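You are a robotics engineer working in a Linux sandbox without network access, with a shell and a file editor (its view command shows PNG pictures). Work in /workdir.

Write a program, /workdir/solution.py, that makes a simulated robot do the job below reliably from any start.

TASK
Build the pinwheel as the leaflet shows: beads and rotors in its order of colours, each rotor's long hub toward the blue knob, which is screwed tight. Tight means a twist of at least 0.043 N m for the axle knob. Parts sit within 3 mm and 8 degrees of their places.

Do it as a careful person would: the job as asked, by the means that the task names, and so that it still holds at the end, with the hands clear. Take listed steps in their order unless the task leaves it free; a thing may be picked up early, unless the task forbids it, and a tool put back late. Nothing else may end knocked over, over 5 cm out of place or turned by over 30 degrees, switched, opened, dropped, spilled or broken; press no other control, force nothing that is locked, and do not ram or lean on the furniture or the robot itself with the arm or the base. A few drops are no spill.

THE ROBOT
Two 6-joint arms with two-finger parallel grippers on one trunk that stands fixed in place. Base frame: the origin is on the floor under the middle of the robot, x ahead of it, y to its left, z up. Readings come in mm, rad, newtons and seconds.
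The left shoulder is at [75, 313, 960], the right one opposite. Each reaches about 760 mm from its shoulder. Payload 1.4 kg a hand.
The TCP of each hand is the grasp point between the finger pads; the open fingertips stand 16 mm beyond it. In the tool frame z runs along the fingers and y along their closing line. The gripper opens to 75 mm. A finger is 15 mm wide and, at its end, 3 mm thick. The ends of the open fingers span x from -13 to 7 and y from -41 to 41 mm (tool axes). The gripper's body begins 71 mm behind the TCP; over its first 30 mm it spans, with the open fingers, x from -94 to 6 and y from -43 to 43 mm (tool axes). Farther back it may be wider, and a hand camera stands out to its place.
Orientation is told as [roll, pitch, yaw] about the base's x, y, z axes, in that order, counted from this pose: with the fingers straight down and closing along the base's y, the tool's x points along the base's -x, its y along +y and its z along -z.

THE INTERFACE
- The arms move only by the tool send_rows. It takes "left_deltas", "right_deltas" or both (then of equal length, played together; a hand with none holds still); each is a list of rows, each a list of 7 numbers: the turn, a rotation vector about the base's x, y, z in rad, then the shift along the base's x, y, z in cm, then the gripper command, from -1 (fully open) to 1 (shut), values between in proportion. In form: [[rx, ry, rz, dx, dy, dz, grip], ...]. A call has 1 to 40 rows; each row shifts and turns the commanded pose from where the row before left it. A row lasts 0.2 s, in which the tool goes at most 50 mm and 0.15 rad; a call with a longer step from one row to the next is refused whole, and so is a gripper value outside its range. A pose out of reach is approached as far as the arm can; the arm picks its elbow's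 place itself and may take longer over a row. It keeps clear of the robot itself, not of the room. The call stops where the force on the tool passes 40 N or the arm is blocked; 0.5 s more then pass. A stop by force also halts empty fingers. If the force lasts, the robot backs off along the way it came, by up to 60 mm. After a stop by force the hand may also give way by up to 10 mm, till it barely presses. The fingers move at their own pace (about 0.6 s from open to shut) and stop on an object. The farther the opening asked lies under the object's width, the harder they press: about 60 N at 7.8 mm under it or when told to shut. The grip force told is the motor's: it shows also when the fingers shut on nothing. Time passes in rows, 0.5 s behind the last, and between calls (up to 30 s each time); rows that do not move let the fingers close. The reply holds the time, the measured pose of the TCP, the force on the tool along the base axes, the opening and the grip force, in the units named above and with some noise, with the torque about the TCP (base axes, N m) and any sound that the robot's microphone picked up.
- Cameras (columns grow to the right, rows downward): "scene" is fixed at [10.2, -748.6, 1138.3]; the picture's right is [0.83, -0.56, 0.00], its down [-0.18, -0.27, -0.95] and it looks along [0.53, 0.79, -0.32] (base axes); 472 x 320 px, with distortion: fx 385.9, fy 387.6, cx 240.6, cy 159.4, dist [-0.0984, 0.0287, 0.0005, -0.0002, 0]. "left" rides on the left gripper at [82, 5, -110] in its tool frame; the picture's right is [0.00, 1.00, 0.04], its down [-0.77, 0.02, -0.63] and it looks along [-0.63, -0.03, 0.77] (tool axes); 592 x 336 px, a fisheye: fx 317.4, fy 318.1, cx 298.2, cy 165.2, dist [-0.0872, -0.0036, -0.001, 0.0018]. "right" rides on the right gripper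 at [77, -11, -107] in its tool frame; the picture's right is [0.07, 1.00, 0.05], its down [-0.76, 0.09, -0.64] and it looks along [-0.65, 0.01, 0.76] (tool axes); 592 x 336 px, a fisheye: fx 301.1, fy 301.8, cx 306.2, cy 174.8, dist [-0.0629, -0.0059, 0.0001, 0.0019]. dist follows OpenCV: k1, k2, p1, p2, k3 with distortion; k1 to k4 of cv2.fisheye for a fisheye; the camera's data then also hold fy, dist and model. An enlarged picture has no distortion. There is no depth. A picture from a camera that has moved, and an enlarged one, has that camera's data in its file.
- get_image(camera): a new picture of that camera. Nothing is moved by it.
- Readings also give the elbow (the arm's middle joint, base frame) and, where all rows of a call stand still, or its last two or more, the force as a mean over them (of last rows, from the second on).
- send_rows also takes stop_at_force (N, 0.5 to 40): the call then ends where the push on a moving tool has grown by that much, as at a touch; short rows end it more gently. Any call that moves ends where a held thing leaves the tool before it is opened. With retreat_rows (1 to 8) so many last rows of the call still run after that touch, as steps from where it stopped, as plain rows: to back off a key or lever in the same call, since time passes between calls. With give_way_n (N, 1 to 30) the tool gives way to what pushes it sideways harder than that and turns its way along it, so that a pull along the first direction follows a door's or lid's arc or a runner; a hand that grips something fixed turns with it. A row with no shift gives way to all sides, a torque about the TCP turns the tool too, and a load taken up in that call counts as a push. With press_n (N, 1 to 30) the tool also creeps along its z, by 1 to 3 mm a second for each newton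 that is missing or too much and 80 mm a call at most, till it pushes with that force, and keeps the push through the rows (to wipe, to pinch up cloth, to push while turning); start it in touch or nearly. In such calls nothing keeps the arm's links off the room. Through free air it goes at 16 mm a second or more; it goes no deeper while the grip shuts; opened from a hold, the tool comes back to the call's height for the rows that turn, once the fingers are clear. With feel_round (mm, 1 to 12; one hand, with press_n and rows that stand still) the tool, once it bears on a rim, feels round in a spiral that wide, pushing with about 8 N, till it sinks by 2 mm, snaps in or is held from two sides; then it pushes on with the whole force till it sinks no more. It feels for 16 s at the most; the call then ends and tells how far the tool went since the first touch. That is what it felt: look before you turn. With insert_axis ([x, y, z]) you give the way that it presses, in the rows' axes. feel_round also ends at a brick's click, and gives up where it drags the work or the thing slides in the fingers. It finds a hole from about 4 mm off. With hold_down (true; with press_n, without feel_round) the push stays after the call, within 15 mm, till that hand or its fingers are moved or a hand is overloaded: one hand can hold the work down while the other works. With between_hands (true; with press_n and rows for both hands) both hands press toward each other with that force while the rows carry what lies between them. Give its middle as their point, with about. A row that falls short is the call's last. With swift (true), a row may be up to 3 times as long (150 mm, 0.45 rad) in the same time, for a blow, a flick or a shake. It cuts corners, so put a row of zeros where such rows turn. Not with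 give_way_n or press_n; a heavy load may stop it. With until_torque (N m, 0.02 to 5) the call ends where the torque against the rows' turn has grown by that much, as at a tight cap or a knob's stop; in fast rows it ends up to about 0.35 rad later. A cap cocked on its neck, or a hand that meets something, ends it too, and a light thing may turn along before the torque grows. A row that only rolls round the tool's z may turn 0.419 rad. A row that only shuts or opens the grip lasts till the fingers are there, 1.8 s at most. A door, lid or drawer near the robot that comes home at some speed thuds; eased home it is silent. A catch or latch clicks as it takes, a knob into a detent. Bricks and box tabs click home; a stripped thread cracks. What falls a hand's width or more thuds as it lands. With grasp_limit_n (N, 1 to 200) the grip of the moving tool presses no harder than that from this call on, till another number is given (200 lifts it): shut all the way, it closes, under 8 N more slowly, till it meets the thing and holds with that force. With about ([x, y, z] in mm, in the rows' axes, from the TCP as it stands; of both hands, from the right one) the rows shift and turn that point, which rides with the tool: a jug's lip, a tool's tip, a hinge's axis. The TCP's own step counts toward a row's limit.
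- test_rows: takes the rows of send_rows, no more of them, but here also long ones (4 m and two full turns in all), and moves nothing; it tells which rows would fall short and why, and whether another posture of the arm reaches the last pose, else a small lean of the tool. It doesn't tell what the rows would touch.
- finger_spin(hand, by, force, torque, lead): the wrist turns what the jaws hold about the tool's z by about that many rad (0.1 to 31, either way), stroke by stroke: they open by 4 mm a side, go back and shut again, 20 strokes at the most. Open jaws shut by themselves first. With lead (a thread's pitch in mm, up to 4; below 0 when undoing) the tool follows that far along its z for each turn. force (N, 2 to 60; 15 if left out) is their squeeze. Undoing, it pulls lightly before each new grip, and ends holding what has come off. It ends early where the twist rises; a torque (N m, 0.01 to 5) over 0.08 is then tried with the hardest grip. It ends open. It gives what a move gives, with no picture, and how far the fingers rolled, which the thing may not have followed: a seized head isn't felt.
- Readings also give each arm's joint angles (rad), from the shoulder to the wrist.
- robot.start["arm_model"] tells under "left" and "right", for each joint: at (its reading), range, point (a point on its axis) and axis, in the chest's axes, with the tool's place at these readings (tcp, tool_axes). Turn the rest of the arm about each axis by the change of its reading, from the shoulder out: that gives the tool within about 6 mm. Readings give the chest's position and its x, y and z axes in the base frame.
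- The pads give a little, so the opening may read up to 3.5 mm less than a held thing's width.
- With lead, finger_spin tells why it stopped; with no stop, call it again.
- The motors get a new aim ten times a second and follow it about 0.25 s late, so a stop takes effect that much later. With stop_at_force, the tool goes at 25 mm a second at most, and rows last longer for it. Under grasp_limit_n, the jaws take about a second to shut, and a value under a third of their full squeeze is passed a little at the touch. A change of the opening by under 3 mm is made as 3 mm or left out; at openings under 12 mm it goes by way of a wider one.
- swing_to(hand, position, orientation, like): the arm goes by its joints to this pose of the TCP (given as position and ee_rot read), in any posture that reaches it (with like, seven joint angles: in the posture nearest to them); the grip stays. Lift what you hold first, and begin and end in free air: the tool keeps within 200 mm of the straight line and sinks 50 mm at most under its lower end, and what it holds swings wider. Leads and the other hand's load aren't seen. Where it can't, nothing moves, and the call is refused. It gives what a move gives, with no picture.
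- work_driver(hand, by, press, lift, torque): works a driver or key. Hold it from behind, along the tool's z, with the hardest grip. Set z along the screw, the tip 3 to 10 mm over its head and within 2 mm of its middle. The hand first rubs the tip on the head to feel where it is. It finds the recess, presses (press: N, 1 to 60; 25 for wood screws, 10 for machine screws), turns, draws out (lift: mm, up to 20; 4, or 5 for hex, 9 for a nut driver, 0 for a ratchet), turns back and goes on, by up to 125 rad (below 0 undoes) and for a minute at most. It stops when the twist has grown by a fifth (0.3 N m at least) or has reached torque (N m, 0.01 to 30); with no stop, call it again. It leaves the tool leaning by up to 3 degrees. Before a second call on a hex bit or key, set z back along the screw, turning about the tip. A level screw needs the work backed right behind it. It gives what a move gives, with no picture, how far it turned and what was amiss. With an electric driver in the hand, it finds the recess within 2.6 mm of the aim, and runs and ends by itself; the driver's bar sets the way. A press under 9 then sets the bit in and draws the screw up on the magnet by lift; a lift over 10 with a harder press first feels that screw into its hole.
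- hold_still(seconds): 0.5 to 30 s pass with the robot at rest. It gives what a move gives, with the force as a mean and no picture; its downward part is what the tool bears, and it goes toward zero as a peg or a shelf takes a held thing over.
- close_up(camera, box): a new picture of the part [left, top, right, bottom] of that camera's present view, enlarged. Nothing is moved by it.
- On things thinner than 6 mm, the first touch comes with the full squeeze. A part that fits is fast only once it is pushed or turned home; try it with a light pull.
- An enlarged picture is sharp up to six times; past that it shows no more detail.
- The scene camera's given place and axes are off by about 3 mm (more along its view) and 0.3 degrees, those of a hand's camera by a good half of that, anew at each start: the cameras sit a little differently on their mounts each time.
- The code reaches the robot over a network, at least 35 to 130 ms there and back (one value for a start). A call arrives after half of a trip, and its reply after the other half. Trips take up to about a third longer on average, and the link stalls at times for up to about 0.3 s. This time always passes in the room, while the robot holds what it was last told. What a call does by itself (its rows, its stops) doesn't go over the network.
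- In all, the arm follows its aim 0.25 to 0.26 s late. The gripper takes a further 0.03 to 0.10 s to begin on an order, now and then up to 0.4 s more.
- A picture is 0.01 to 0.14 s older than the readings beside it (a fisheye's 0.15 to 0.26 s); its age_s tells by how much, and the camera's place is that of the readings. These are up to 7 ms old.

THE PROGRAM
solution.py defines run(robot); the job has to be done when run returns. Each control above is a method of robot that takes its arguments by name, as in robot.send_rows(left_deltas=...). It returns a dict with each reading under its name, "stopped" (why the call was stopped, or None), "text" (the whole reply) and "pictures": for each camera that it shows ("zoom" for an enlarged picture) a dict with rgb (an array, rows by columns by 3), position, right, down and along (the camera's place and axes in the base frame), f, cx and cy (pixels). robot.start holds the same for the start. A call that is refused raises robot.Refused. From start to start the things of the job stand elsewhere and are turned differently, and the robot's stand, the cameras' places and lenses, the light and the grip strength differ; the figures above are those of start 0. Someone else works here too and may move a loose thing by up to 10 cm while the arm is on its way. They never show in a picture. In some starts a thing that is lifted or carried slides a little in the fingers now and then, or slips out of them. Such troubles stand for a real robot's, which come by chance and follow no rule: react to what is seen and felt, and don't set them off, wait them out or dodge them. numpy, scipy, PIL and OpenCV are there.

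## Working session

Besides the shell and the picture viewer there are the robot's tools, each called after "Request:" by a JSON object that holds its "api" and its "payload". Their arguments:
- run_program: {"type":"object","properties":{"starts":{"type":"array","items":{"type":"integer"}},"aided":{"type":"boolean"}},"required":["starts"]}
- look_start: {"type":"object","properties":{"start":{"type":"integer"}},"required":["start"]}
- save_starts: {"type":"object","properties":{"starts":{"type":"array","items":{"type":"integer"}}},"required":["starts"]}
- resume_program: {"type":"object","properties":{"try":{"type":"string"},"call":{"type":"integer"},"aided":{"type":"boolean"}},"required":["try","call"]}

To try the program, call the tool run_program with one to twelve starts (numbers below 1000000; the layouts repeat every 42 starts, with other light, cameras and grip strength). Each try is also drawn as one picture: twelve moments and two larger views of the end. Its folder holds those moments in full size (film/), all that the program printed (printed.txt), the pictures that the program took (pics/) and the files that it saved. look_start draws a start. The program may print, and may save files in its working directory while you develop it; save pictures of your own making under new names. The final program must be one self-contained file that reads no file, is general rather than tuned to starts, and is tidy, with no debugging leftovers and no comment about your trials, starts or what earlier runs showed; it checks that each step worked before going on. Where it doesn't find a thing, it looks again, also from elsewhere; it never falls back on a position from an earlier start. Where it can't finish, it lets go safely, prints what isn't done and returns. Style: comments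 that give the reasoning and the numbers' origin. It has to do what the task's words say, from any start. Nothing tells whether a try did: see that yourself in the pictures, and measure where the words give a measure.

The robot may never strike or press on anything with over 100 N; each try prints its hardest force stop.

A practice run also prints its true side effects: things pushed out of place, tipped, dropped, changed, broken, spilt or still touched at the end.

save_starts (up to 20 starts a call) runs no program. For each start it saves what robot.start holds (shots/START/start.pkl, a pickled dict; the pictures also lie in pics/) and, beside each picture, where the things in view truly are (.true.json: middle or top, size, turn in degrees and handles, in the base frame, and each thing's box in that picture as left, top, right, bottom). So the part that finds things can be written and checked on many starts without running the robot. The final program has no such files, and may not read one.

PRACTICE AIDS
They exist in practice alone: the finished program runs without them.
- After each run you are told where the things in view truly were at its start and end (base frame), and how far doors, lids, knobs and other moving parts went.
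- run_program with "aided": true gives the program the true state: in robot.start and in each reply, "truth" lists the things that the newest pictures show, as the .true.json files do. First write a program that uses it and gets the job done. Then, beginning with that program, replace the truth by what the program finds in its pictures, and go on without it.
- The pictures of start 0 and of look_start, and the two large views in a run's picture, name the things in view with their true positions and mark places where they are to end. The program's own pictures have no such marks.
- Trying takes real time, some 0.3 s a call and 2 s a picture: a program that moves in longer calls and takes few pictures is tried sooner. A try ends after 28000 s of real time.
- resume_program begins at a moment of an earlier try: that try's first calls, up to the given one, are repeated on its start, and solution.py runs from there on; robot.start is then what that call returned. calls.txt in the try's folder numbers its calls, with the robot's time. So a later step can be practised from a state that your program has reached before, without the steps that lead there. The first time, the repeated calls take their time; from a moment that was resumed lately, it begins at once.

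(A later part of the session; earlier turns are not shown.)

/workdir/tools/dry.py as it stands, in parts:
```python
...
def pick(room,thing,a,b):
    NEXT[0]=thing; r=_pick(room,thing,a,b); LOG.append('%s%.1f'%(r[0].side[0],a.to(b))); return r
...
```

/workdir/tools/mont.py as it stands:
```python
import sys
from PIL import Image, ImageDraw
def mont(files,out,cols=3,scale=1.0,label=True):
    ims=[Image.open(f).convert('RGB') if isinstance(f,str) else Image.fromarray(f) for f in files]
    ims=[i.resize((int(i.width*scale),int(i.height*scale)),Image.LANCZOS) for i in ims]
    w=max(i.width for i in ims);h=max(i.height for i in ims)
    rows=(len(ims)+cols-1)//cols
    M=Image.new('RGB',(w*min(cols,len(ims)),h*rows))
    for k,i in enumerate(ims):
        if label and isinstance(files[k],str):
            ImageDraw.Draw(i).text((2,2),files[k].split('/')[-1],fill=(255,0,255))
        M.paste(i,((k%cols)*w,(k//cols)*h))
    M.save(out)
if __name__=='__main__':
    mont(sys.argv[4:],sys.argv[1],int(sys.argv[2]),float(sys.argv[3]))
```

Request:
{"api": "run_program", "payload": {"starts": [42,43,44,45,47,52,53,54], "aided": true}}

```text
start 42: the program ran to its end; ended at 1438 s after 687 calls; force stops 0; side effects: none; picture: runs/048_start42/film.png
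truly, at the start (base frame, mm): pinwheel foot middle [577.0, -6.0, 760.0], turned -73.0 degrees; square stick middle [519.0, 155.0, 761.0], turned 106.0 degrees; axle block middle [531.0, 223.0, 763.0], turned -85.0 degrees; pinwheel rotor middle [563.0, -191.0, 763.0], turned 127.0 degrees; large bead middle [682.0, 378.0, 759.0], turned 26.0 degrees; pinwheel rotor middle [450.0, -318.0, 763.0], turned 27.0 degrees; large bead middle [543.0, 331.0, 764.0], turned 100.0 degrees; pinwheel rotor middle [414.0, -187.0, 763.0], turned 144.0 degrees; large bead middle [535.0, 425.0, 759.0], turned -146.0 degrees; axle spacer middle [489.0, 265.0, 754.0], turned 93.0 degrees; axle spacer middle [415.0, 263.0, 754.0], turned 145.0 degrees; axle knob middle [570.0, -360.0, 757.0], turned -179.0 degrees; stick parts tray middle [523.0, 246.0, 754.0], turned -85.0 degrees; rotor tray middle [518.0, -262.0, 752.0], turned -84.0 degrees
truly, at the end (base frame, mm): pinwheel foot middle [574.0, -7.0, 760.0], turned -75.0 degrees; square stick middle [573.0, -7.0, 844.0], turned -75.0 degrees; axle block middle [521.0, -22.0, 932.0], turned -75.0 degrees; pinwheel rotor middle [536.0, -18.0, 935.0], turned 123.0 degrees; large bead middle [574.0, -7.0, 849.0], turned -32.0 degrees; pinwheel rotor middle [512.0, -24.0, 934.0], turned -75.0 degrees; large bead middle [574.0, -8.0, 820.0], turned 146.0 degrees; pinwheel rotor middle [414.0, -187.0, 763.0], turned 144.0 degrees; large bead middle [574.0, -7.0, 790.0], turned -164.0 degrees; axle spacer middle [553.0, -13.0, 936.0], turned -71.0 degrees; axle spacer middle [415.0, 263.0, 754.0], turned 145.0 degrees; axle knob middle [570.0, -360.0, 757.0], turned -179.0 degrees; rotor tray middle [518.0, -262.0, 752.0], turned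 -84.0 degrees; stick parts tray middle [523.0, 245.0, 754.0], turned -85.0 degrees
[622 1303] SAID the white rotor isn't seen on the brown block; starting that step afresh
[686 1433] SAID The pinwheel isn't finished: the white rotor is nowhere to be seen. Fitted so far: wooden stick, green bead, white bead, orange bead, brown block, yellow spacer, orange rotor; all other parts are still to be fitted.

start 43: the program ran to its end; ended at 504 s after 223 calls; force stops 0; side effects: none; picture: runs/048_start43/film.png
truly, at the start (base frame, mm): pinwheel foot middle [411.0, -30.0, 757.0], turned -44.0 degrees; square stick middle [382.0, 133.0, 757.0], turned 93.0 degrees; axle block middle [382.0, 176.0, 762.0], turned -76.0 degrees; pinwheel rotor middle [527.0, -226.0, 760.0], turned 8.0 degrees; large bead middle [407.0, 261.0, 761.0], turned -143.0 degrees; pinwheel rotor middle [446.0, -392.0, 760.0], turned -55.0 degrees; large bead middle [283.0, 374.0, 756.0], turned 47.0 degrees; pinwheel rotor middle [361.0, -264.0, 760.0], turned -94.0 degrees; large bead middle [277.0, 292.0, 761.0], turned 120.0 degrees; axle spacer middle [209.0, 195.0, 746.0], turned 92.0 degrees; axle spacer middle [350.0, 224.0, 751.0], turned 178.0 degrees; axle knob middle [514.0, -351.0, 754.0], turned -178.0 degrees; stick parts tray middle [369.0, 200.0, 752.0], turned -76.0 degrees; rotor tray middle [486.0, -308.0, 749.0], turned -79.0 degrees; pinwheel leaflet middle [713.0, 53.0, 874.0], turned -73.0 degrees
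truly, at the end (base frame, mm): pinwheel foot middle [411.0, -30.0, 757.0], turned -44.0 degrees; square stick middle [382.0, 133.0, 757.0], turned 93.0 degrees; axle block middle [382.0, 176.0, 762.0], turned -76.0 degrees; pinwheel rotor middle [527.0, -226.0, 760.0], turned 8.0 degrees; large bead middle [407.0, 261.0, 761.0], turned -143.0 degrees; pinwheel rotor middle [446.0, -392.0, 760.0], turned -55.0 degrees; large bead middle [283.0, 374.0, 756.0], turned 47.0 degrees; pinwheel rotor middle [361.0, -264.0, 760.0], turned -94.0 degrees; large bead middle [277.0, 292.0, 761.0], turned 120.0 degrees; axle spacer middle [209.0, 195.0, 746.0], turned 92.0 degrees; axle spacer middle [350.0, 224.0, 751.0], turned 178.0 degrees; axle knob middle [514.0, -351.0, 754.0], turned -178.0 degrees; rotor tray middle [486.0, -308.0, 749.0], turned -79.0 degrees; stick parts tray middle [369.0, 200.0, 752.0], turned -76.0 degrees
[222  499] SAID The pinwheel isn't finished: not found: brown block. Fitted so far: nothing; all other parts are still to be fitted.

start 44: the program ran to its end; ended at 1473 s after 700 calls; force stops 0; side effects: none; picture: runs/048_start44/film.png
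truly, at the start (base frame, mm): pinwheel foot middle [418.0, -98.0, 752.0], turned 151.0 degrees; square stick middle [402.0, 34.0, 754.0], turned 81.0 degrees; axle block middle [374.0, 96.0, 756.0], turned 68.0 degrees; pinwheel rotor middle [504.0, -305.0, 754.0], turned 44.0 degrees; large bead middle [537.0, 183.0, 751.0], turned 170.0 degrees; pinwheel rotor middle [365.0, -461.0, 754.0], turned 108.0 degrees; large bead middle [355.0, 309.0, 751.0], turned 109.0 degrees; pinwheel rotor middle [346.0, -308.0, 754.0], turned -138.0 degrees; large bead middle [285.0, 235.0, 756.0], turned -42.0 degrees; axle spacer middle [232.0, 99.0, 741.0], turned 117.0 degrees; axle spacer middle [264.0, 37.0, 746.0], turned 103.0 degrees; axle knob middle [612.0, -459.0, 743.0], turned -86.0 degrees; stick parts tray middle [380.0, 136.0, 746.0], turned -85.0 degrees; rotor tray middle [440.0, -369.0, 744.0], turned -89.0 degrees
truly, at the end (base frame, mm): pinwheel foot middle [417.0, -98.0, 752.0], turned 151.0 degrees; square stick middle [417.0, -99.0, 835.0], turned -119.0 degrees; axle block middle [391.0, -146.0, 921.0], turned -29.0 degrees; pinwheel rotor middle [399.0, -133.0, 924.0], turned 148.0 degrees; large bead middle [417.0, -99.0, 839.0], turned 151.0 degrees; pinwheel rotor middle [387.0, -155.0, 923.0], turned -26.0 degrees; large bead middle [417.0, -98.0, 811.0], turned 151.0 degrees; pinwheel rotor middle [375.0, -177.0, 921.0], turned -31.0 degrees; large bead middle [417.0, -98.0, 782.0], turned -71.0 degrees; axle spacer middle [367.0, -191.0, 921.0], turned 150.0 degrees; axle knob middle [612.0, -459.0, 743.0], turned -86.0 degrees; rotor tray middle [440.0, -369.0, 744.0], turned -89.0 degrees; stick parts tray middle [380.0, 136.0, 746.0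], turned -85.0 degrees
[574 1197] SAID the yellow spacer isn't where it was; starting that step afresh
[645 1357] SAID the yellow spacer isn't seen on the brown block; starting that step afresh
[699 1468] SAID The pinwheel isn't finished: the yellow spacer is nowhere to be seen. Fitted so far: wooden stick, green bead, white bead, orange bead, brown block, yellow spacer, orange rotor, white rotor, green rotor; all other parts are still to be fitted.

start 45: the program ran to its end; ended at 1841 s after 790 calls; force stops 0; side effects: none; picture: runs/048_start45/film.png
truly, at the start (base frame, mm): pinwheel foot middle [527.0, -79.0, 762.0], turned -138.0 degrees; square stick middle [484.0, 90.0, 765.0], turned -75.0 degrees; axle block middle [452.0, 151.0, 768.0], turned -109.0 degrees; pinwheel rotor middle [591.0, -259.0, 764.0], turned -129.0 degrees; large bead middle [580.0, 345.0, 761.0], turned 14.0 degrees; pinwheel rotor middle [509.0, -399.0, 764.0], turned -56.0 degrees; large bead middle [445.0, 261.0, 766.0], turned 139.0 degrees; pinwheel rotor middle [451.0, -252.0, 764.0], turned 21.0 degrees; large bead middle [359.0, 352.0, 761.0], turned 72.0 degrees; axle spacer middle [336.0, 220.0, 756.0], turned -6.0 degrees; axle spacer middle [369.0, 117.0, 756.0], turned 68.0 degrees; axle knob middle [594.0, -391.0, 758.0], turned -38.0 degrees; stick parts tray middle [452.0, 178.0, 757.0], turned -70.0 degrees; rotor tray middle [555.0, -328.0, 754.0], turned -80.0 degrees
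truly, at the end (base frame, mm): pinwheel foot middle [527.0, -78.0, 762.0], turned -138.0 degrees; square stick middle [526.0, -79.0, 843.0], turned 42.0 degrees; axle block middle [488.0, -115.0, 928.0], turned -48.0 degrees; pinwheel rotor middle [500.0, -104.0, 931.0], turned -51.0 degrees; large bead middle [527.0, -79.0, 848.0], turned -44.0 degrees; pinwheel rotor middle [482.0, -121.0, 929.0], turned 136.0 degrees; large bead middle [527.0, -78.0, 819.0], turned 164.0 degrees; pinwheel rotor middle [463.0, -137.0, 928.0], turned 132.0 degrees; large bead middle [527.0, -78.0, 791.0], turned 57.0 degrees; axle spacer middle [572.0, -121.0, 751.0], turned 134.0 degrees; axle knob middle [443.0, -156.0, 927.0], turned 135.0 degrees; rotor tray middle [555.0, -328.0, 754.0], turned -80.0 degrees; stick parts tray middle [452.0, 179.0, 757.0], turned -70.0 degrees
[460  959] SAID the white rotor isn't where it was; starting that step afresh
[573 1192] SAID the yellow spacer isn't where it was; starting that step afresh
[789 1835] SAID The pinwheel is built and its knob is tight.

start 47: the program ran to its end; ended at 541 s after 226 calls; force stops 0; side effects: none; picture: runs/048_start47/film.png
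truly, at the start (base frame, mm): pinwheel foot middle [485.0, 85.0, 751.0], turned -21.0 degrees; square stick middle [477.0, 258.0, 753.0], turned -81.0 degrees; axle block middle [476.0, 310.0, 755.0], turned -80.0 degrees; pinwheel rotor middle [562.0, -120.0, 754.0], turned -2.0 degrees; large bead middle [541.0, 414.0, 755.0], turned -31.0 degrees; pinwheel rotor middle [446.0, -262.0, 754.0], turned -19.0 degrees; large bead middle [348.0, 496.0, 750.0], turned 144.0 degrees; pinwheel rotor middle [414.0, -131.0, 754.0], turned -108.0 degrees; large bead middle [428.0, 506.0, 750.0], turned 77.0 degrees; axle spacer middle [383.0, 347.0, 745.0], turned -131.0 degrees; axle spacer middle [395.0, 279.0, 745.0], turned -42.0 degrees; axle knob middle [745.0, -259.0, 743.0], turned -21.0 degrees; stick parts tray middle [465.0, 334.0, 746.0], turned -80.0 degrees; rotor tray middle [537.0, -202.0, 744.0], turned -76.0 degrees
truly, at the end (base frame, mm): pinwheel foot middle [485.0, 85.0, 751.0], turned -21.0 degrees; square stick middle [477.0, 258.0, 753.0], turned -81.0 degrees; axle block middle [476.0, 310.0, 755.0], turned -80.0 degrees; pinwheel rotor middle [562.0, -120.0, 754.0], turned -2.0 degrees; large bead middle [541.0, 414.0, 755.0], turned -31.0 degrees; pinwheel rotor middle [446.0, -262.0, 754.0], turned -19.0 degrees; large bead middle [348.0, 496.0, 750.0], turned 144.0 degrees; pinwheel rotor middle [414.0, -131.0, 754.0], turned -108.0 degrees; large bead middle [428.0, 506.0, 750.0], turned 77.0 degrees; axle spacer middle [383.0, 347.0, 745.0], turned -131.0 degrees; axle spacer middle [395.0, 279.0, 745.0], turned -42.0 degrees; axle knob middle [745.0, -259.0, 743.0], turned -21.0 degrees; stick parts tray middle [465.0, 334.0, 746.0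], turned -80.0 degrees; rotor tray middle [537.0, -202.0, 744.0], turned -76.0 degrees
[225  535] SAID The pinwheel isn't finished: not found: brown block. Fitted so far: nothing; all other parts are still to be fitted.

start 52: the program ran to its end; ended at 1337 s after 632 calls; force stops 0; side effects: none; picture: runs/048_start52/film.png
truly, at the start (base frame, mm): pinwheel foot middle [465.0, -66.0, 763.0], turned -148.0 degrees; square stick middle [401.0, 138.0, 764.0], turned -71.0 degrees; axle block middle [385.0, 205.0, 766.0], turned -71.0 degrees; pinwheel rotor middle [508.0, -251.0, 764.0], turned -41.0 degrees; large bead middle [495.0, 400.0, 762.0], turned 50.0 degrees; pinwheel rotor middle [407.0, -419.0, 764.0], turned 152.0 degrees; large bead middle [373.0, 281.0, 766.0], turned 140.0 degrees; pinwheel rotor middle [366.0, -309.0, 765.0], turned -43.0 degrees; large bead middle [316.0, 401.0, 762.0], turned 54.0 degrees; axle spacer middle [244.0, 237.0, 756.0], turned 156.0 degrees; axle spacer middle [269.0, 160.0, 756.0], turned 2.0 degrees; axle knob middle [658.0, -280.0, 754.0], turned -131.0 degrees; stick parts tray middle [370.0, 228.0, 756.0], turned -71.0 degrees; rotor tray middle [478.0, -320.0, 754.0], turned -78.0 degrees; pinwheel leaflet middle [720.0, 64.0, 879.0], turned -80.0 degrees
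truly, at the end (base frame, mm): pinwheel foot middle [462.0, -95.0, 763.0], turned -142.0 degrees; square stick middle [485.0, -265.0, 768.0], turned 48.0 degrees; axle block middle [563.0, -327.0, 820.0], turned -131.0 degrees; pinwheel rotor middle [536.0, -269.0, 765.0], turned -52.0 degrees; large bead middle [465.0, -248.0, 767.0], turned 49.0 degrees; pinwheel rotor middle [408.0, -420.0, 764.0], turned 152.0 degrees; large bead middle [437.0, -224.0, 767.0], turned 49.0 degrees; pinwheel rotor middle [366.0, -311.0, 764.0], turned -42.0 degrees; large bead middle [278.0, -107.0, 762.0], turned -58.0 degrees; axle spacer middle [239.0, 236.0, 756.0], turned 156.0 degrees; axle spacer middle [324.0, 249.0, 756.0], turned 57.0 degrees; axle knob middle [658.0, -280.0, 754.0], turned -131.0 degrees; rotor tray middle [479.0, -323.0, 754.0], turned -78.0 degrees; stick parts tray middle [365.0, 227.0, 756.0], turned -71.0 degrees
[555 1145] SAID the left arm was stopped: stopped in row 16 (left hand): the arm was blocked (forearm on the robot's body); the commanded pose is now the measured one; starting that step afresh
[565 1174] SAID the yellow spacer isn't where it was; starting that step afresh
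[579 1207] SAID the yellow spacer isn't where it was; starting that step afresh
[593 1241] SAID the yellow spacer isn't where it was; starting that step afresh
[607 1276] SAID the yellow spacer isn't where it was; starting that step afresh
[621 1308] SAID the yellow spacer isn't where it was; starting that step afresh
[631 1333] SAID The pinwheel isn't finished: the yellow spacer couldn't be fitted. Fitted so far: wooden stick, green bead, white bead, orange bead, brown block; all other parts are still to be fitted.

start 53: the program ran to its end; ended at 1621 s after 697 calls; force stops 0; side effects: none; picture: runs/048_start53/film.png
truly, at the start (base frame, mm): pinwheel foot middle [475.0, -106.0, 753.0], turned 62.0 degrees; square stick middle [427.0, 45.0, 752.0], turned -78.0 degrees; axle block middle [422.0, 93.0, 756.0], turned 84.0 degrees; pinwheel rotor middle [481.0, -330.0, 755.0], turned 16.0 degrees; large bead middle [535.0, 228.0, 757.0], turned -148.0 degrees; pinwheel rotor middle [397.0, -480.0, 755.0], turned 44.0 degrees; large bead middle [351.0, 294.0, 752.0], turned 135.0 degrees; pinwheel rotor middle [357.0, -355.0, 756.0], turned 112.0 degrees; large bead middle [259.0, 211.0, 752.0], turned -11.0 degrees; axle spacer middle [327.0, 61.0, 746.0], turned 151.0 degrees; axle spacer middle [394.0, 173.0, 746.0], turned 175.0 degrees; axle knob middle [477.0, -443.0, 749.0], turned 154.0 degrees; stick parts tray middle [435.0, 122.0, 747.0], turned -90.0 degrees; rotor tray middle [463.0, -397.0, 745.0], turned -84.0 degrees
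truly, at the end (base frame, mm): pinwheel foot middle [475.0, -105.0, 753.0], turned 62.0 degrees; square stick middle [475.0, -107.0, 836.0], turned 62.0 degrees; axle block middle [451.0, -155.0, 923.0], turned -28.0 degrees; pinwheel rotor middle [459.0, -141.0, 926.0], turned 152.0 degrees; large bead middle [475.0, -107.0, 841.0], turned -164.0 degrees; pinwheel rotor middle [447.0, -163.0, 925.0], turned -30.0 degrees; large bead middle [476.0, -107.0, 812.0], turned 59.0 degrees; pinwheel rotor middle [435.0, -185.0, 924.0], turned -24.0 degrees; large bead middle [475.0, -106.0, 783.0], turned -24.0 degrees; axle spacer middle [427.0, -200.0, 923.0], turned 178.0 degrees; axle knob middle [422.0, -210.0, 923.0], turned 155.0 degrees; rotor tray middle [463.0, -397.0, 745.0], turned -84.0 degrees; stick parts tray middle [436.0, 122.0, 747.0], turned -90.0 degrees
[696 1613] SAID The pinwheel isn't finished: the blue knob isn't home. Fitted so far: wooden stick, green bead, white bead, orange bead, brown block, yellow spacer, orange rotor, white rotor, green rotor, yellow spacer; all other parts are still to be fitted.

start 54: the program ran to its end; ended at 1403 s after 669 calls; force stops 0; side effects: none; picture: runs/048_start54/film.png
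truly, at the start (base frame, mm): pinwheel foot middle [379.0, -117.0, 753.0], turned 127.0 degrees; square stick middle [407.0, 47.0, 755.0], turned 95.0 degrees; axle block middle [393.0, 108.0, 758.0], turned 94.0 degrees; pinwheel rotor middle [427.0, -400.0, 755.0], turned -137.0 degrees; large bead middle [324.0, 201.0, 757.0], turned 158.0 degrees; pinwheel rotor middle [297.0, -462.0, 755.0], turned 66.0 degrees; large bead middle [249.0, 265.0, 752.0], turned 75.0 degrees; pinwheel rotor middle [301.0, -302.0, 755.0], turned -29.0 degrees; large bead middle [487.0, 150.0, 757.0], turned 48.0 degrees; axle spacer middle [370.0, 194.0, 747.0], turned -43.0 degrees; axle spacer middle [304.0, 114.0, 747.0], turned 119.0 degrees; axle knob middle [520.0, -536.0, 744.0], turned -148.0 degrees; stick parts tray middle [400.0, 125.0, 747.0], turned -92.0 degrees; rotor tray middle [360.0, -403.0, 745.0], turned -97.0 degrees; pinwheel leaflet middle [664.0, -142.0, 870.0], turned -90.0 degrees
truly, at the end (base frame, mm): pinwheel foot middle [379.0, -117.0, 753.0], turned 127.0 degrees; square stick middle [379.0, -116.0, 835.0], turned -143.0 degrees; axle block middle [347.0, -74.0, 922.0], turned -143.0 degrees; pinwheel rotor middle [357.0, -87.0, 925.0], turned -153.0 degrees; large bead middle [379.0, -116.0, 840.0], turned 156.0 degrees; pinwheel rotor middle [423.0, -358.0, 755.0], turned 99.0 degrees; large bead middle [379.0, -116.0, 811.0], turned -51.0 degrees; pinwheel rotor middle [301.0, -302.0, 755.0], turned -29.0 degrees; large bead middle [379.0, -117.0, 782.0], turned -31.0 degrees; axle spacer middle [370.0, 194.0, 747.0], turned -43.0 degrees; axle spacer middle [368.0, -100.0, 925.0], turned 36.0 degrees; axle knob middle [520.0, -536.0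, 744.0], turned -148.0 degrees; rotor tray middle [360.0, -403.0, 745.0], turned -97.0 degrees; stick parts tray middle [401.0, 125.0, 747.0], turned -92.0 degrees
[495  996] SAID the orange rotor isn't where it was; starting that step afresh
[561 1136] SAID the white rotor isn't seen at the brown block; starting that step afresh
[572 1168] SAID the white rotor isn't where it was; starting that step afresh
[597 1228] SAID the white rotor isn't seen at the brown block; starting that step afresh
[623 1287] SAID the white rotor isn't seen at the brown block; starting that step afresh
[645 1340] SAID the white rotor isn't seen at the brown block; starting that step afresh
[656 1372] SAID the white rotor isn't where it was; starting that step afresh
[668 1398] SAID The pinwheel isn't finished: the white rotor couldn't be fitted. Fitted so far: wooden stick, green bead, white bead, orange bead, brown block, yellow spacer, orange rotor; all other parts are still to be fitted.
```

```bash
cd /workdir/runs; tail -qn1 048_start*/log.txt; grep -h "find " 048_start*/log.txt; awk '/CHECKPOINT s10/{p=1} p' 048_start53/log.txt | cut -c1-130 | head -24; echo; awk '/CHECKPOINT s9/{p=1} p' 048_start45/log.txt | cut -c1-130 | head -40
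```

```text
[687 1438] real 1757 s, cpu 84 s
[223  504] real 479 s, cpu 37 s
[700 1473] real 1812 s, cpu 81 s
[790 1841] real 2551 s, cpu 87 s
[226  541] real 502 s, cpu 41 s
[632 1337] real 1629 s, cpu 71 s
[697 1621] real 2626 s, cpu 75 s
[669 1403] real 1738 s, cpu 79 s
[ 99  233] find brown block False 8 [328.  165.  748.9]
[641 1337] find white rotor False 6 [590.1  66.3 747. ]
[663 1386] find white rotor False 8 [ 794.  -550.5  747. ]
[686 1433] find white rotor False 8 [274.  329.5 747. ]
[ 99  229] find brown block False 8 [210.  222.4 744.9]
[163  367] find brown block False 10 [228.  176.7 749.9]
[180  403] find brown block False 2 [ 405.9 -153.5  744.9]
[203  455] find brown block False 8 [216.1   8.6 744.9]
[222  499] find brown block False 4 [ 502.  -129.6  744.9]
[127  282] find green rotor False 8 [ 374.  -318.6  744.4]
[158  346] find green rotor False 4 [470.  -20.6 739.4]
[662 1390] find yellow spacer False 8 [499.  -13.8 739.4]
[684 1434] find yellow spacer False 8 [ 288.  -124.4  739.4]
[699 1468] find yellow spacer False 0 [ 288.  -124.4  739.4]
[ 99  239] find brown block False 8 [605.9 233.1 741.5]
[164  384] find brown block False 10 [417.6 291.9 741.5]
[183  435] find brown block False 4 [378.1 -82.9 736.5]
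[208  491] find brown block False 10 [273.4 247.4 736.5]
[225  535] find brown block False 2 [ 731.9 -264.8  736.5]
[ 90  210] find white bead False 6 [308.  242.1 742.3]
[565 1143] CHECKPOINT s10
[574 1158] picked blue knob right [ 3.8 -0.  20.6] [-0.3  0.  -0.9] w 24.2 26.1 cost 3.2
[583 1180]   measured host [-1.9 -0.1  0.8] [-0.6  0.  -0.8] grasp [0.4 2.2 1. ] [-0.4  0.4 -0.1]
[593 1197]   deep [-2.6 -1.6  2.8] believed [-0.4  0.2  4. ]
[602 1216]   measured host [-0.5  0.  -0.5] [ 0.  -0.1  0.2] grasp [ 3.1 -1.3 -0.2] [ 0.1 -0.1  0. ]
[612 1232]   deep [ 1.2  1.4 -3.3] believed [ 1.3 -0.6  4.1]
[622 1280]   stroke -14 97 d 3.3 M 71 w 24.4
[623 1284]   stroke 97 108 d 3.3 M 74 w 24.4
[635 1342]   stroke -14 96 d 4.3 M 89 w 24.9
[636 1346]   stroke 96 107 d 4.3 M 60 w 24.9
[640 1364]   stroke -14 96 d 4.6 M 55 w 24.4
[648 1404]   stroke -14 97 d 5.2 M 52 w 24.2
[652 1422]   stroke -14 97 d 5.6 M 67 w 24.6
[656 1442]   stroke -14 97 d 5.9 M 63 w 24.4
[664 1479]   stroke -14 97 d 6.5 M 74 w 24.2
[665 1483]   stroke 97 108 d 6.5 M -4 w 24.2
[669 1502]   stroke -14 97 d 6.8 M 66 w 24.2
[677 1540]   stroke -14 97 d 7.5 M 61 w 24.2
[681 1560]   stroke -14 97 d 7.8 M 62 w 24.6
[685 1580]   stroke -14 97 d 8.1 M 64 w 24.4
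[689 1597] STOPPED stopped in row 22 (right hand): the torque grew by the amount asked; the co
[689 1597]   stroke -14 65 d 8.4 M -41 w 24.4
[690 1600]   stroke 65 73 d 8.4 M 189 w 24.2
[696 1613]   inspected blue knob False [-0.5 -4.1 -6.1] want 9.5

[571 1185] CHECKPOINT s9
[573 1192] SAID the yellow spacer isn't where it was; starting that step afresh
[588 1226] found again yellow spacer [332.4 221.  752. ] z[ -0.  -0. 100.] was [365.9 118.3 752.8] z[ -0.   0. 100.]
[598 1247] picked yellow spacer right [ 5.3 -0.  18.3] [-0.5 -0.  -0.8] w 14.0 15.1 cost 6.0
[606 1268]   measured host [-1.2  0.5 -1.4] [-0.7 -1.3  0.1] grasp [ 2.1 -0.7  0.2] [-0.   0.5 -0. ]
[615 1277]   glance [ 0.1 -0.4 -2.9] believed [ 1.4  0.1 -3.8]
[618 1280]   deep [ -1.8  -0.7 -15.4] believed [ -0.6  -0.5 -15.1]
[641 1339]   inspected yellow spacer True [ -0.8  -1.  -19.5] want 17.3
[641 1339] CHECKPOINT s10
[652 1362] picked blue knob right [ 3.5  0.  17.1] [-0.3  0.  -0.9] w 23.5 25.3 cost 3.5
[661 1385]   measured host [1.1 0.1 0.2] [-2.  -2.4  0.6] grasp [ 1.2 -0.1 -2.9] [0.3 0.1 0.1]
[672 1402]   deep [-3.3 -2.9  3.9] believed [-0.3 -0.7  5.7]
[681 1423]   measured host [-7.4 -3.8  1.9] [-1.8 -0.7 -0.2] grasp [-1.9  1.1  2.9] [-0.3  1.4 -0.1]
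[682 1426] TEXT heard: thud
[692 1440]   deep [ 3.  -0.5 11. ] believed [ 0.1 -1.1  5. ]
[701 1460]   measured host [ 7.8  4.5 -1.6] [1.6 0.5 0.3] grasp [ 2.9 -2.   0.4] [ 0.7 -1.   0.2]
[712 1477]   deep [-3.1  0.9 -1.8] believed [-2.  -0.8  3.4]
[782 1821] STOPPED stopped in row 29 (right hand): the torque grew by the amount asked; the co
[782 1821]   stroke -45 74 d 8.7 M 42 w 24.0
[783 1824]   stroke 74 84 d 8.7 M 152 w 23.8
[789 1835]   inspected blue knob True [-0.7  1.  -6.9] want 9.2
[789 1835] SAID The pinwheel is built and its knob is tight.
[790 1841] real 2551 s, cpu 87 s
```

```bash
cd /workdir/runs && python ../tools/mont.py /tmp/m.png 4 0.6 $(ls 048_start43/*Block.jpg | head -2) $(ls 048_start47/*Block.jpg | head -2) $(ls 048_start43/f01[4-6]*Block.jpg | head -2)  $(ls 048_start47/f01[4-6]*Block.jpg | head -2)
```

```text
(no output)
```

View /tmp/m.png

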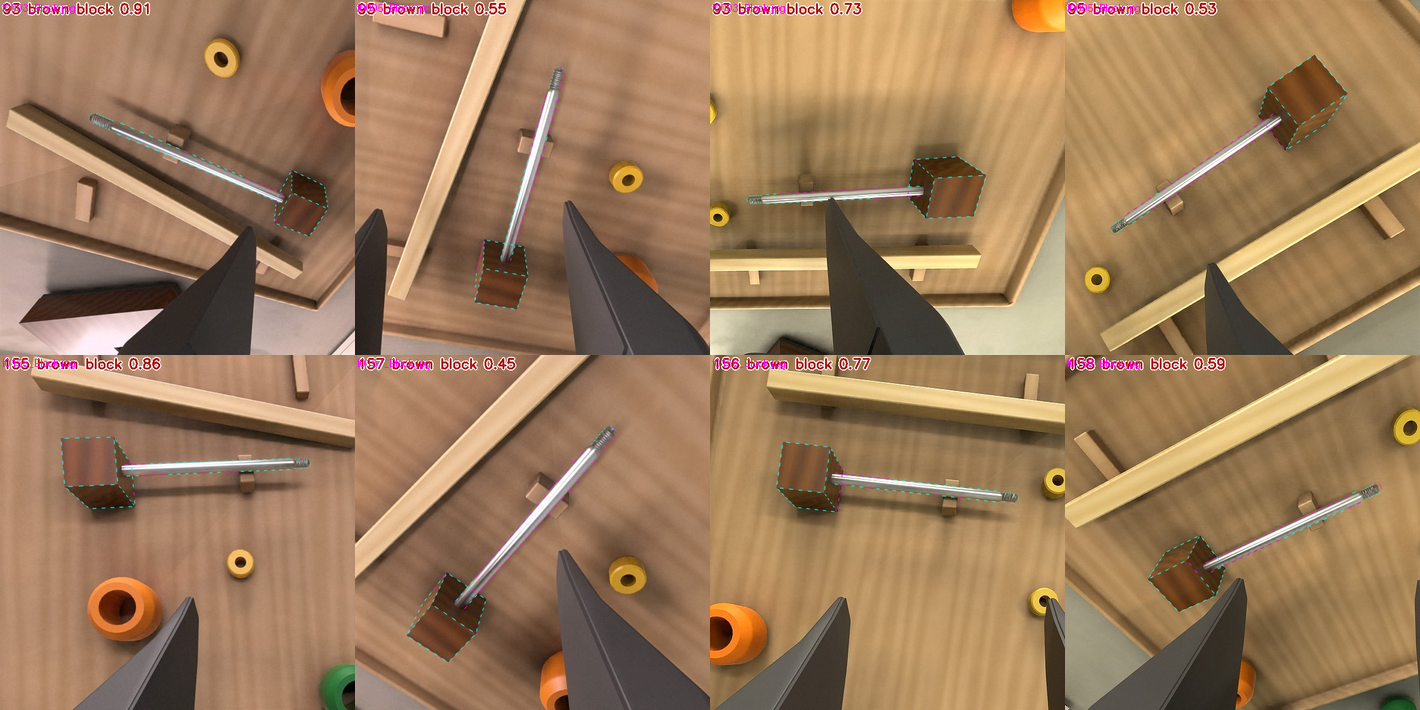

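```bash
cd /workdir/runs && pick(){ ls $1/f*_$2.jpg | awk -F/ -v a=$3 -v b=$4 '{n=substr($2,2,4)+0; if(n>=a&&n<=b) print}' | head -$5; }; python ../tools/mont.py /tmp/m.png 5 0.5 $(pick 048_start42 Rotor 598 622 5) $(pick 048_start54 Rotor 545 561 5) $(pick 048_start44 Spacer 622 645 5); awk '/CHECKPOINT s7/{p=1} p' 048_start42/log.txt | cut -c1-130 | head -6;  awk '/CHECKPOINT s7/{p=1} p' 048_start54/log.txt | cut -c1-130 | head -4;  awk '/CHECKPOINT s9/{p=1} p' 048_start44/log.txt | cut -c1-130 | head -10
```

```text
[531 1126] CHECKPOINT s7
[539 1145] picked white rotor right [ 2.6  0.  30.5] [-0.2  0.  -1. ] w 17.4 19.5 cost 3.2
[547 1168]   measured host [-0.8  0.3 -0.7] [ 0.2 -0.2 -0. ] grasp [ 0.1 -1.  -0.2] [ 0.1 -0.2  0. ]
[555 1176]   glance [-2.2  7.  -3.3] believed [ 0.3  1.6 -3.7]
[555 1176]      stir
[558 1185]   glance [-2.4  7.2 -4.6] believed [ 0.6  1.2 -5. ]
[541 1090] CHECKPOINT s7
[552 1114] picked white rotor right [-8.  -0.  28.5] [ 0.7 -0.  -0.8] w 17.3 19.2 cost 14.9
[561 1136] SAID the white rotor isn't seen at the brown block; starting that step afresh
[572 1168] SAID the white rotor isn't where it was; starting that step afresh
[572 1191] CHECKPOINT s9
[574 1197] SAID the yellow spacer isn't where it was; starting that step afresh
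[587 1226] found again yellow spacer [257.7  36.6 744. ] z[  0.   0. 100.] was [223.8  99.6 738.9] z[  0.   0. 100.]
[595 1245] picked yellow spacer right [ 1.9  0.  17.6] [-0.2  0.  -1. ] w 14.0 15.3 cost 6.4
[606 1274]   measured host [-2.  -1.1 -1.1] [ 0.1 -0.3 -0.1] grasp [ 1.3 -0.6 -1.2] [0.  0.1 0. ]
[614 1282]   glance [ 0.7 -1.5 -3.4] believed [ 1.1 -1.8 -3.9]
[617 1289]   deep [ -1.1  -0.8 -10.8] believed [ -1.2   0.  -14.4]
[617 1289]      stir
[620 1297]   deep [ -1.2  -1.8 -15.3] believed [ -1.2  -0.  -14.8]
[645 1357] SAID the yellow spacer isn't seen on the brown block; starting that step afresh
```

View /tmp/m.png

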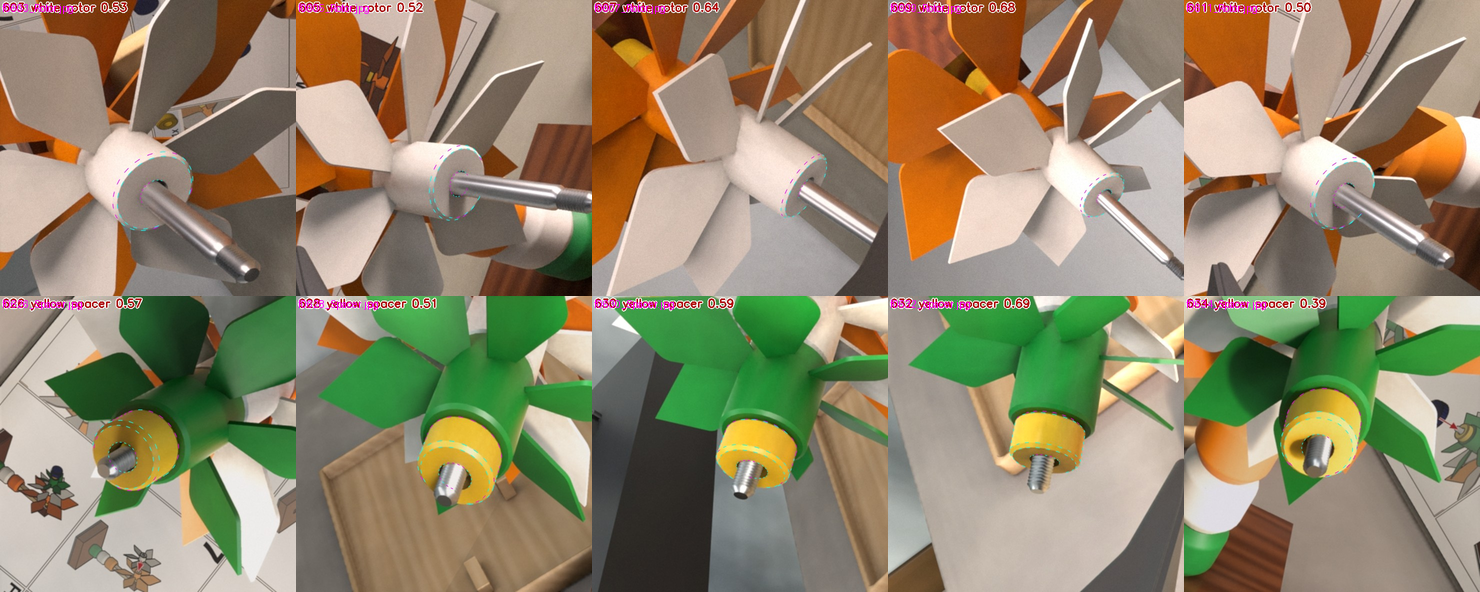

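```bash
cd /workdir/runs && cat > ../tools/pick.sh <<'E'
pick(){ ls $1/f*_$2.jpg | awk -F/ -v a=$3 -v b=$4 '{n=substr($2,2,4)+0; if(n>=a&&n<=b) print}' | head -${5:-99}; }
lg(){ awk -v a=$2 -v b=$3 '{n=substr($0,2,4)+0; if(n>=a&&n<=b) print}' $1/log.txt | cut -c1-${4:-140}; }
E
. ../tools/pick.sh; python ../tools/mont.py /tmp/m.png 6 0.42 $(pick 048_start45 Spacer 639 641) $(pick 048_start45 Block 652 692 16)
```

```text
(no output)
```

View /tmp/m.png

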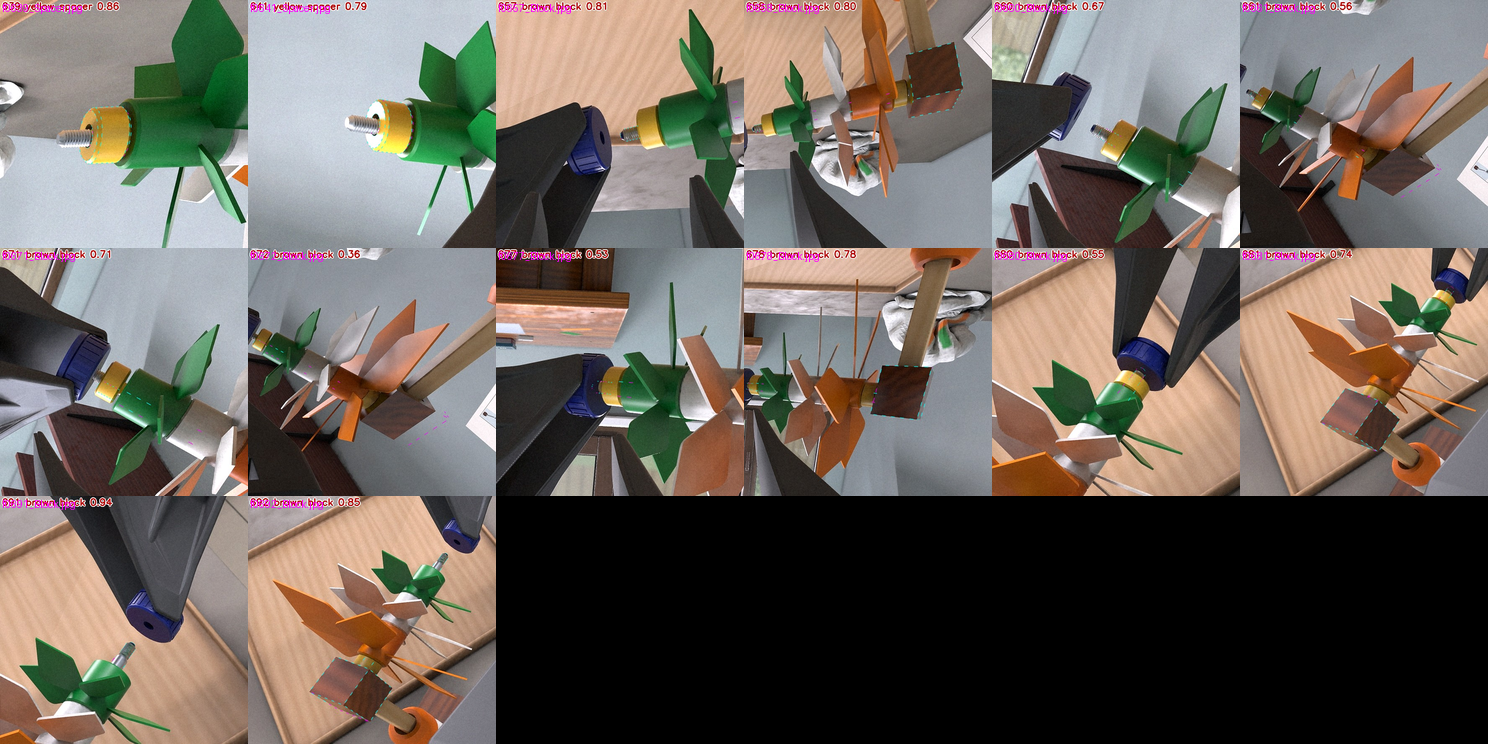

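```bash
cd /workdir/runs && . ../tools/pick.sh; lg 048_start54 440 600 | grep -v "glance\|deep\|stir\|measured"; echo; lg 048_start52 500 580 170; grep -h "push\|inspected wooden\|inspected brown" 048_start*/log.txt | cut -c1-150
```

```text
[446  898] picked yellow spacer left [ 3.4  0.  19.1] [-0.3  0.  -0.9] w 13.6 15.4 cost 3.2
[473  949]   inspected yellow spacer True [  -0.1   -2.1 -102.2] want 102.0
[473  949] CHECKPOINT s6
[488  973] picked orange rotor right [-7.2 -0.  30.2] [ 0.6 -0.  -0.8] w 18.0 19.2 cost 1.0
[495  996] SAID the orange rotor isn't where it was; starting that step afresh
[507 1020] found again orange rotor [412.7 149.7 745.1] z[ 8.  8. 99.] was [422.6 145.  742.3] z[  0.   0. 100.]
[514 1035] picked orange rotor left [ 4.4  0.  29.9] [-0.4  0.  -0.9] w 17.3 19.2 cost 2.7
[541 1090]   inspected orange rotor True [  0.4   0.2 -92.5] want 93.1
[541 1090] CHECKPOINT s7
[552 1114] picked white rotor right [-8.  -0.  28.5] [ 0.7 -0.  -0.8] w 17.3 19.2 cost 14.9
[561 1136] SAID the white rotor isn't seen at the brown block; starting that step afresh
[572 1168] SAID the white rotor isn't where it was; starting that step afresh
[584 1197] found again white rotor [ 423.5 -415.8  742.3] z[  0.  -0. 100.] was [ 419.5 -408.1  742.3] z[  0.   0. 100.]
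[591 1213] picked white rotor right [-8.9 -0.  28.4] [ 0.7 -0.  -0.7] w 18.0 19.2 cost 10.8
[597 1228] SAID the white rotor isn't seen at the brown block; starting that step afresh

[501 1045]   glance [-3.3 -4.8 -2. ] believed [-4.8  0.6 -1.2]
[514 1063]   measured host [ 2.1  1.  -0.2] [-0.2  0.7 -1.4] grasp [0.2 0.8 0.5] [ 0.1 -1.6 -0.4]
[523 1074]   glance [-0.9  3.5 -2.7] believed [-1.1  0.1 -2.7]
[536 1098]   push 2:38.2 2:36.2 2:35.4 3:33.6 3:32.7 4:32.4 5:29.3 5:28.3 6:28.3 7:27.3 0:27.8
[542 1109]   inspected brown block True [  2.1  -0.2 -18.8] want 18.5
[542 1109] CHECKPOINT s5
[553 1132] picked yellow spacer left [ 5.6  0.  18. ] [-0.4 -0.  -0.9] w 13.9 15.8 cost 5.5
[554 1141] TEXT heard: thud
[555 1145] STOPPED stopped in row 16 (left hand): the arm was blocked (forearm on the robot's 
[555 1145] TEXT left hand out of reach, approached as far as the arm can: row 15 (row 15: the arm would meet the robot's body; short by 16.0 mm and 0.035 rad)
[555 1145] TEXT the left forearm leant on something, up to 116 N
[555 1145] TEXT hardest press of base, trunk or arm so far: 113 N
[555 1145] SAID the left arm was stopped: stopped in row 16 (left hand): the arm was blocked (forearm on the robot's body); the commanded pose is now the measured one; st
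[556 1154] TEXT the left forearm leant on something, up to 36 N
[556 1154] TEXT hardest press of base, trunk or arm so far: 113 N
[557 1157] TEXT hardest press of base, trunk or arm so far: 113 N
[558 1160] TEXT hardest press of base, trunk or arm so far: 113 N
[559 1161] TEXT hardest press of base, trunk or arm so far: 113 N
[560 1163] TEXT hardest press of base, trunk or arm so far: 113 N
[561 1166] TEXT hardest press of base, trunk or arm so far: 113 N
[564 1174] TEXT hardest press of base, trunk or arm so far: 113 N
[565 1174] SAID the yellow spacer isn't where it was; starting that step afresh
[566 1180] TEXT hardest press of base, trunk or arm so far: 113 N
[568 1182] TEXT hardest press of base, trunk or arm so far: 113 N
[570 1188] TEXT hardest press of base, trunk or arm so far: 113 N
[572 1192] TEXT hardest press of base, trunk or arm so far: 113 N
[574 1197] TEXT hardest press of base, trunk or arm so far: 113 N
[576 1201] TEXT hardest press of base, trunk or arm so far: 113 N
[577 1201] found again yellow spacer [312.1 255.9 755.2] z[ -0.   0. 100.] was [314.9 256.9 755.8] z[  0.   0. 100.]
[578 1207] TEXT hardest press of base, trunk or arm so far: 113 N
[579 1207] SAID the yellow spacer isn't where it was; starting that step afresh
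[580 1212] TEXT hardest press of base, trunk or arm so far: 113 N
[222  492]   push 2:76.9 3:77.3 4:77.4 4:74.6 4:66.0 4:64.2 4:62.6 4:61.5 4:58.2 4:56.2 4:54.7 5:54.3 6:54.4 0:54.5
[228  504]   inspected wooden stick True [  3.4   3.7 -23.9] want 23.9
[433  912]   push 2:34.3 3:34.8 4:33.7 4:22.7 4:19.3 4:19.0 5:18.8 6:19.4 0:19.8
[439  923]   inspected brown block True [  1.4   0.1 -16.7] want 18.2
[224  476]   push 2:62.1 2:59.4 2:57.9 3:55.3 3:52.6 3:50.3 3:48.4 3:46.5 3:46.4 4:46.1 5:46.4 0:46.6
[230  486]   inspected wooden stick True [  0.3   2.6 -24.1] want 23.6
[396  794]   push 2:21.0 2:16.2 2:11.6 2:10.4 3:10.2 4:10.4 0:11.1
[402  807]   inspected brown block True [  1.   -0.3 -17.5] want 17.9
[174  402]   push 2:70.9 2:69.5 3:67.9 3:66.7 4:62.0 4:59.5 4:55.0 4:53.4 4:53.4 5:54.0 6:53.9 0:55.5
[180  412]   inspected wooden stick True [ -0.   -0.2 -23.2] want 23.2
[344  726]   push 2:23.0 2:20.4 2:16.3 2:15.5 3:15.4 4:15.4 0:15.7
[350  738]   inspected brown block True [  1.8  -1.  -17.5] want 17.6
[177  406]   push 2:81.5 3:81.8 4:81.8 5:81.3 6:81.6 7:80.6 8:80.5 0:81.5
[206  467]   push 2:78.8 3:78.6 4:78.5 5:78.9 6:79.0 7:78.3 8:77.3 0:78.3
[302  628]   push 2:79.8 3:79.1 4:79.1 5:79.9 6:80.1 7:78.9 8:77.8 0:79.5
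[352  721]   push 2:80.0 3:80.1 4:79.8 5:80.4 6:79.8 7:79.4 7:66.4 7:57.9 7:56.5 8:56.2 0:57.3
[358  733]   inspected wooden stick True [  0.3  -0.1 -25.9] want 24.3
[536 1098]   push 2:38.2 2:36.2 2:35.4 3:33.6 3:32.7 4:32.4 5:29.3 5:28.3 6:28.3 7:27.3 0:27.8
[542 1109]   inspected brown block True [  2.1  -0.2 -18.8] want 18.5
[182  388]   push 2:61.5 2:61.1 3:58.9 3:57.6 4:55.8 4:54.1 4:50.1 4:47.2 4:45.2 4:43.7 4:43.6 5:43.4 6:43.6 0:44.1
[188  398]   inspected wooden stick True [  1.4   0.  -24.3] want 23.9
[350  706]   push 2:17.4 2:14.5 2:12.5 2:10.5 2:8.5 2:8.5 3:8.4 4:8.8 0:10.4
[356  717]   inspected brown block True [  2.1  -1.4 -17.8] want 18.2
[199  443]   push 2:64.6 3:64.3 4:64.4 5:64.8 6:64.8 7:65.3 8:65.4 0:64.9
[257  532]   push 2:64.3 2:64.0 3:63.0 4:61.7 4:44.7 4:43.8 5:43.7 6:43.8 0:43.9
[263  542]   inspected wooden stick True [  0.2   0.8 -24.5] want 23.6
[431  873]   push 2:19.6 2:16.5 2:16.2 3:13.7 3:11.9 3:9.5 3:8.2 4:8.7 5:8.5 0:10.1
[437  882]   inspected brown block True [  1.6  -1.  -16.9] want 18.0
```

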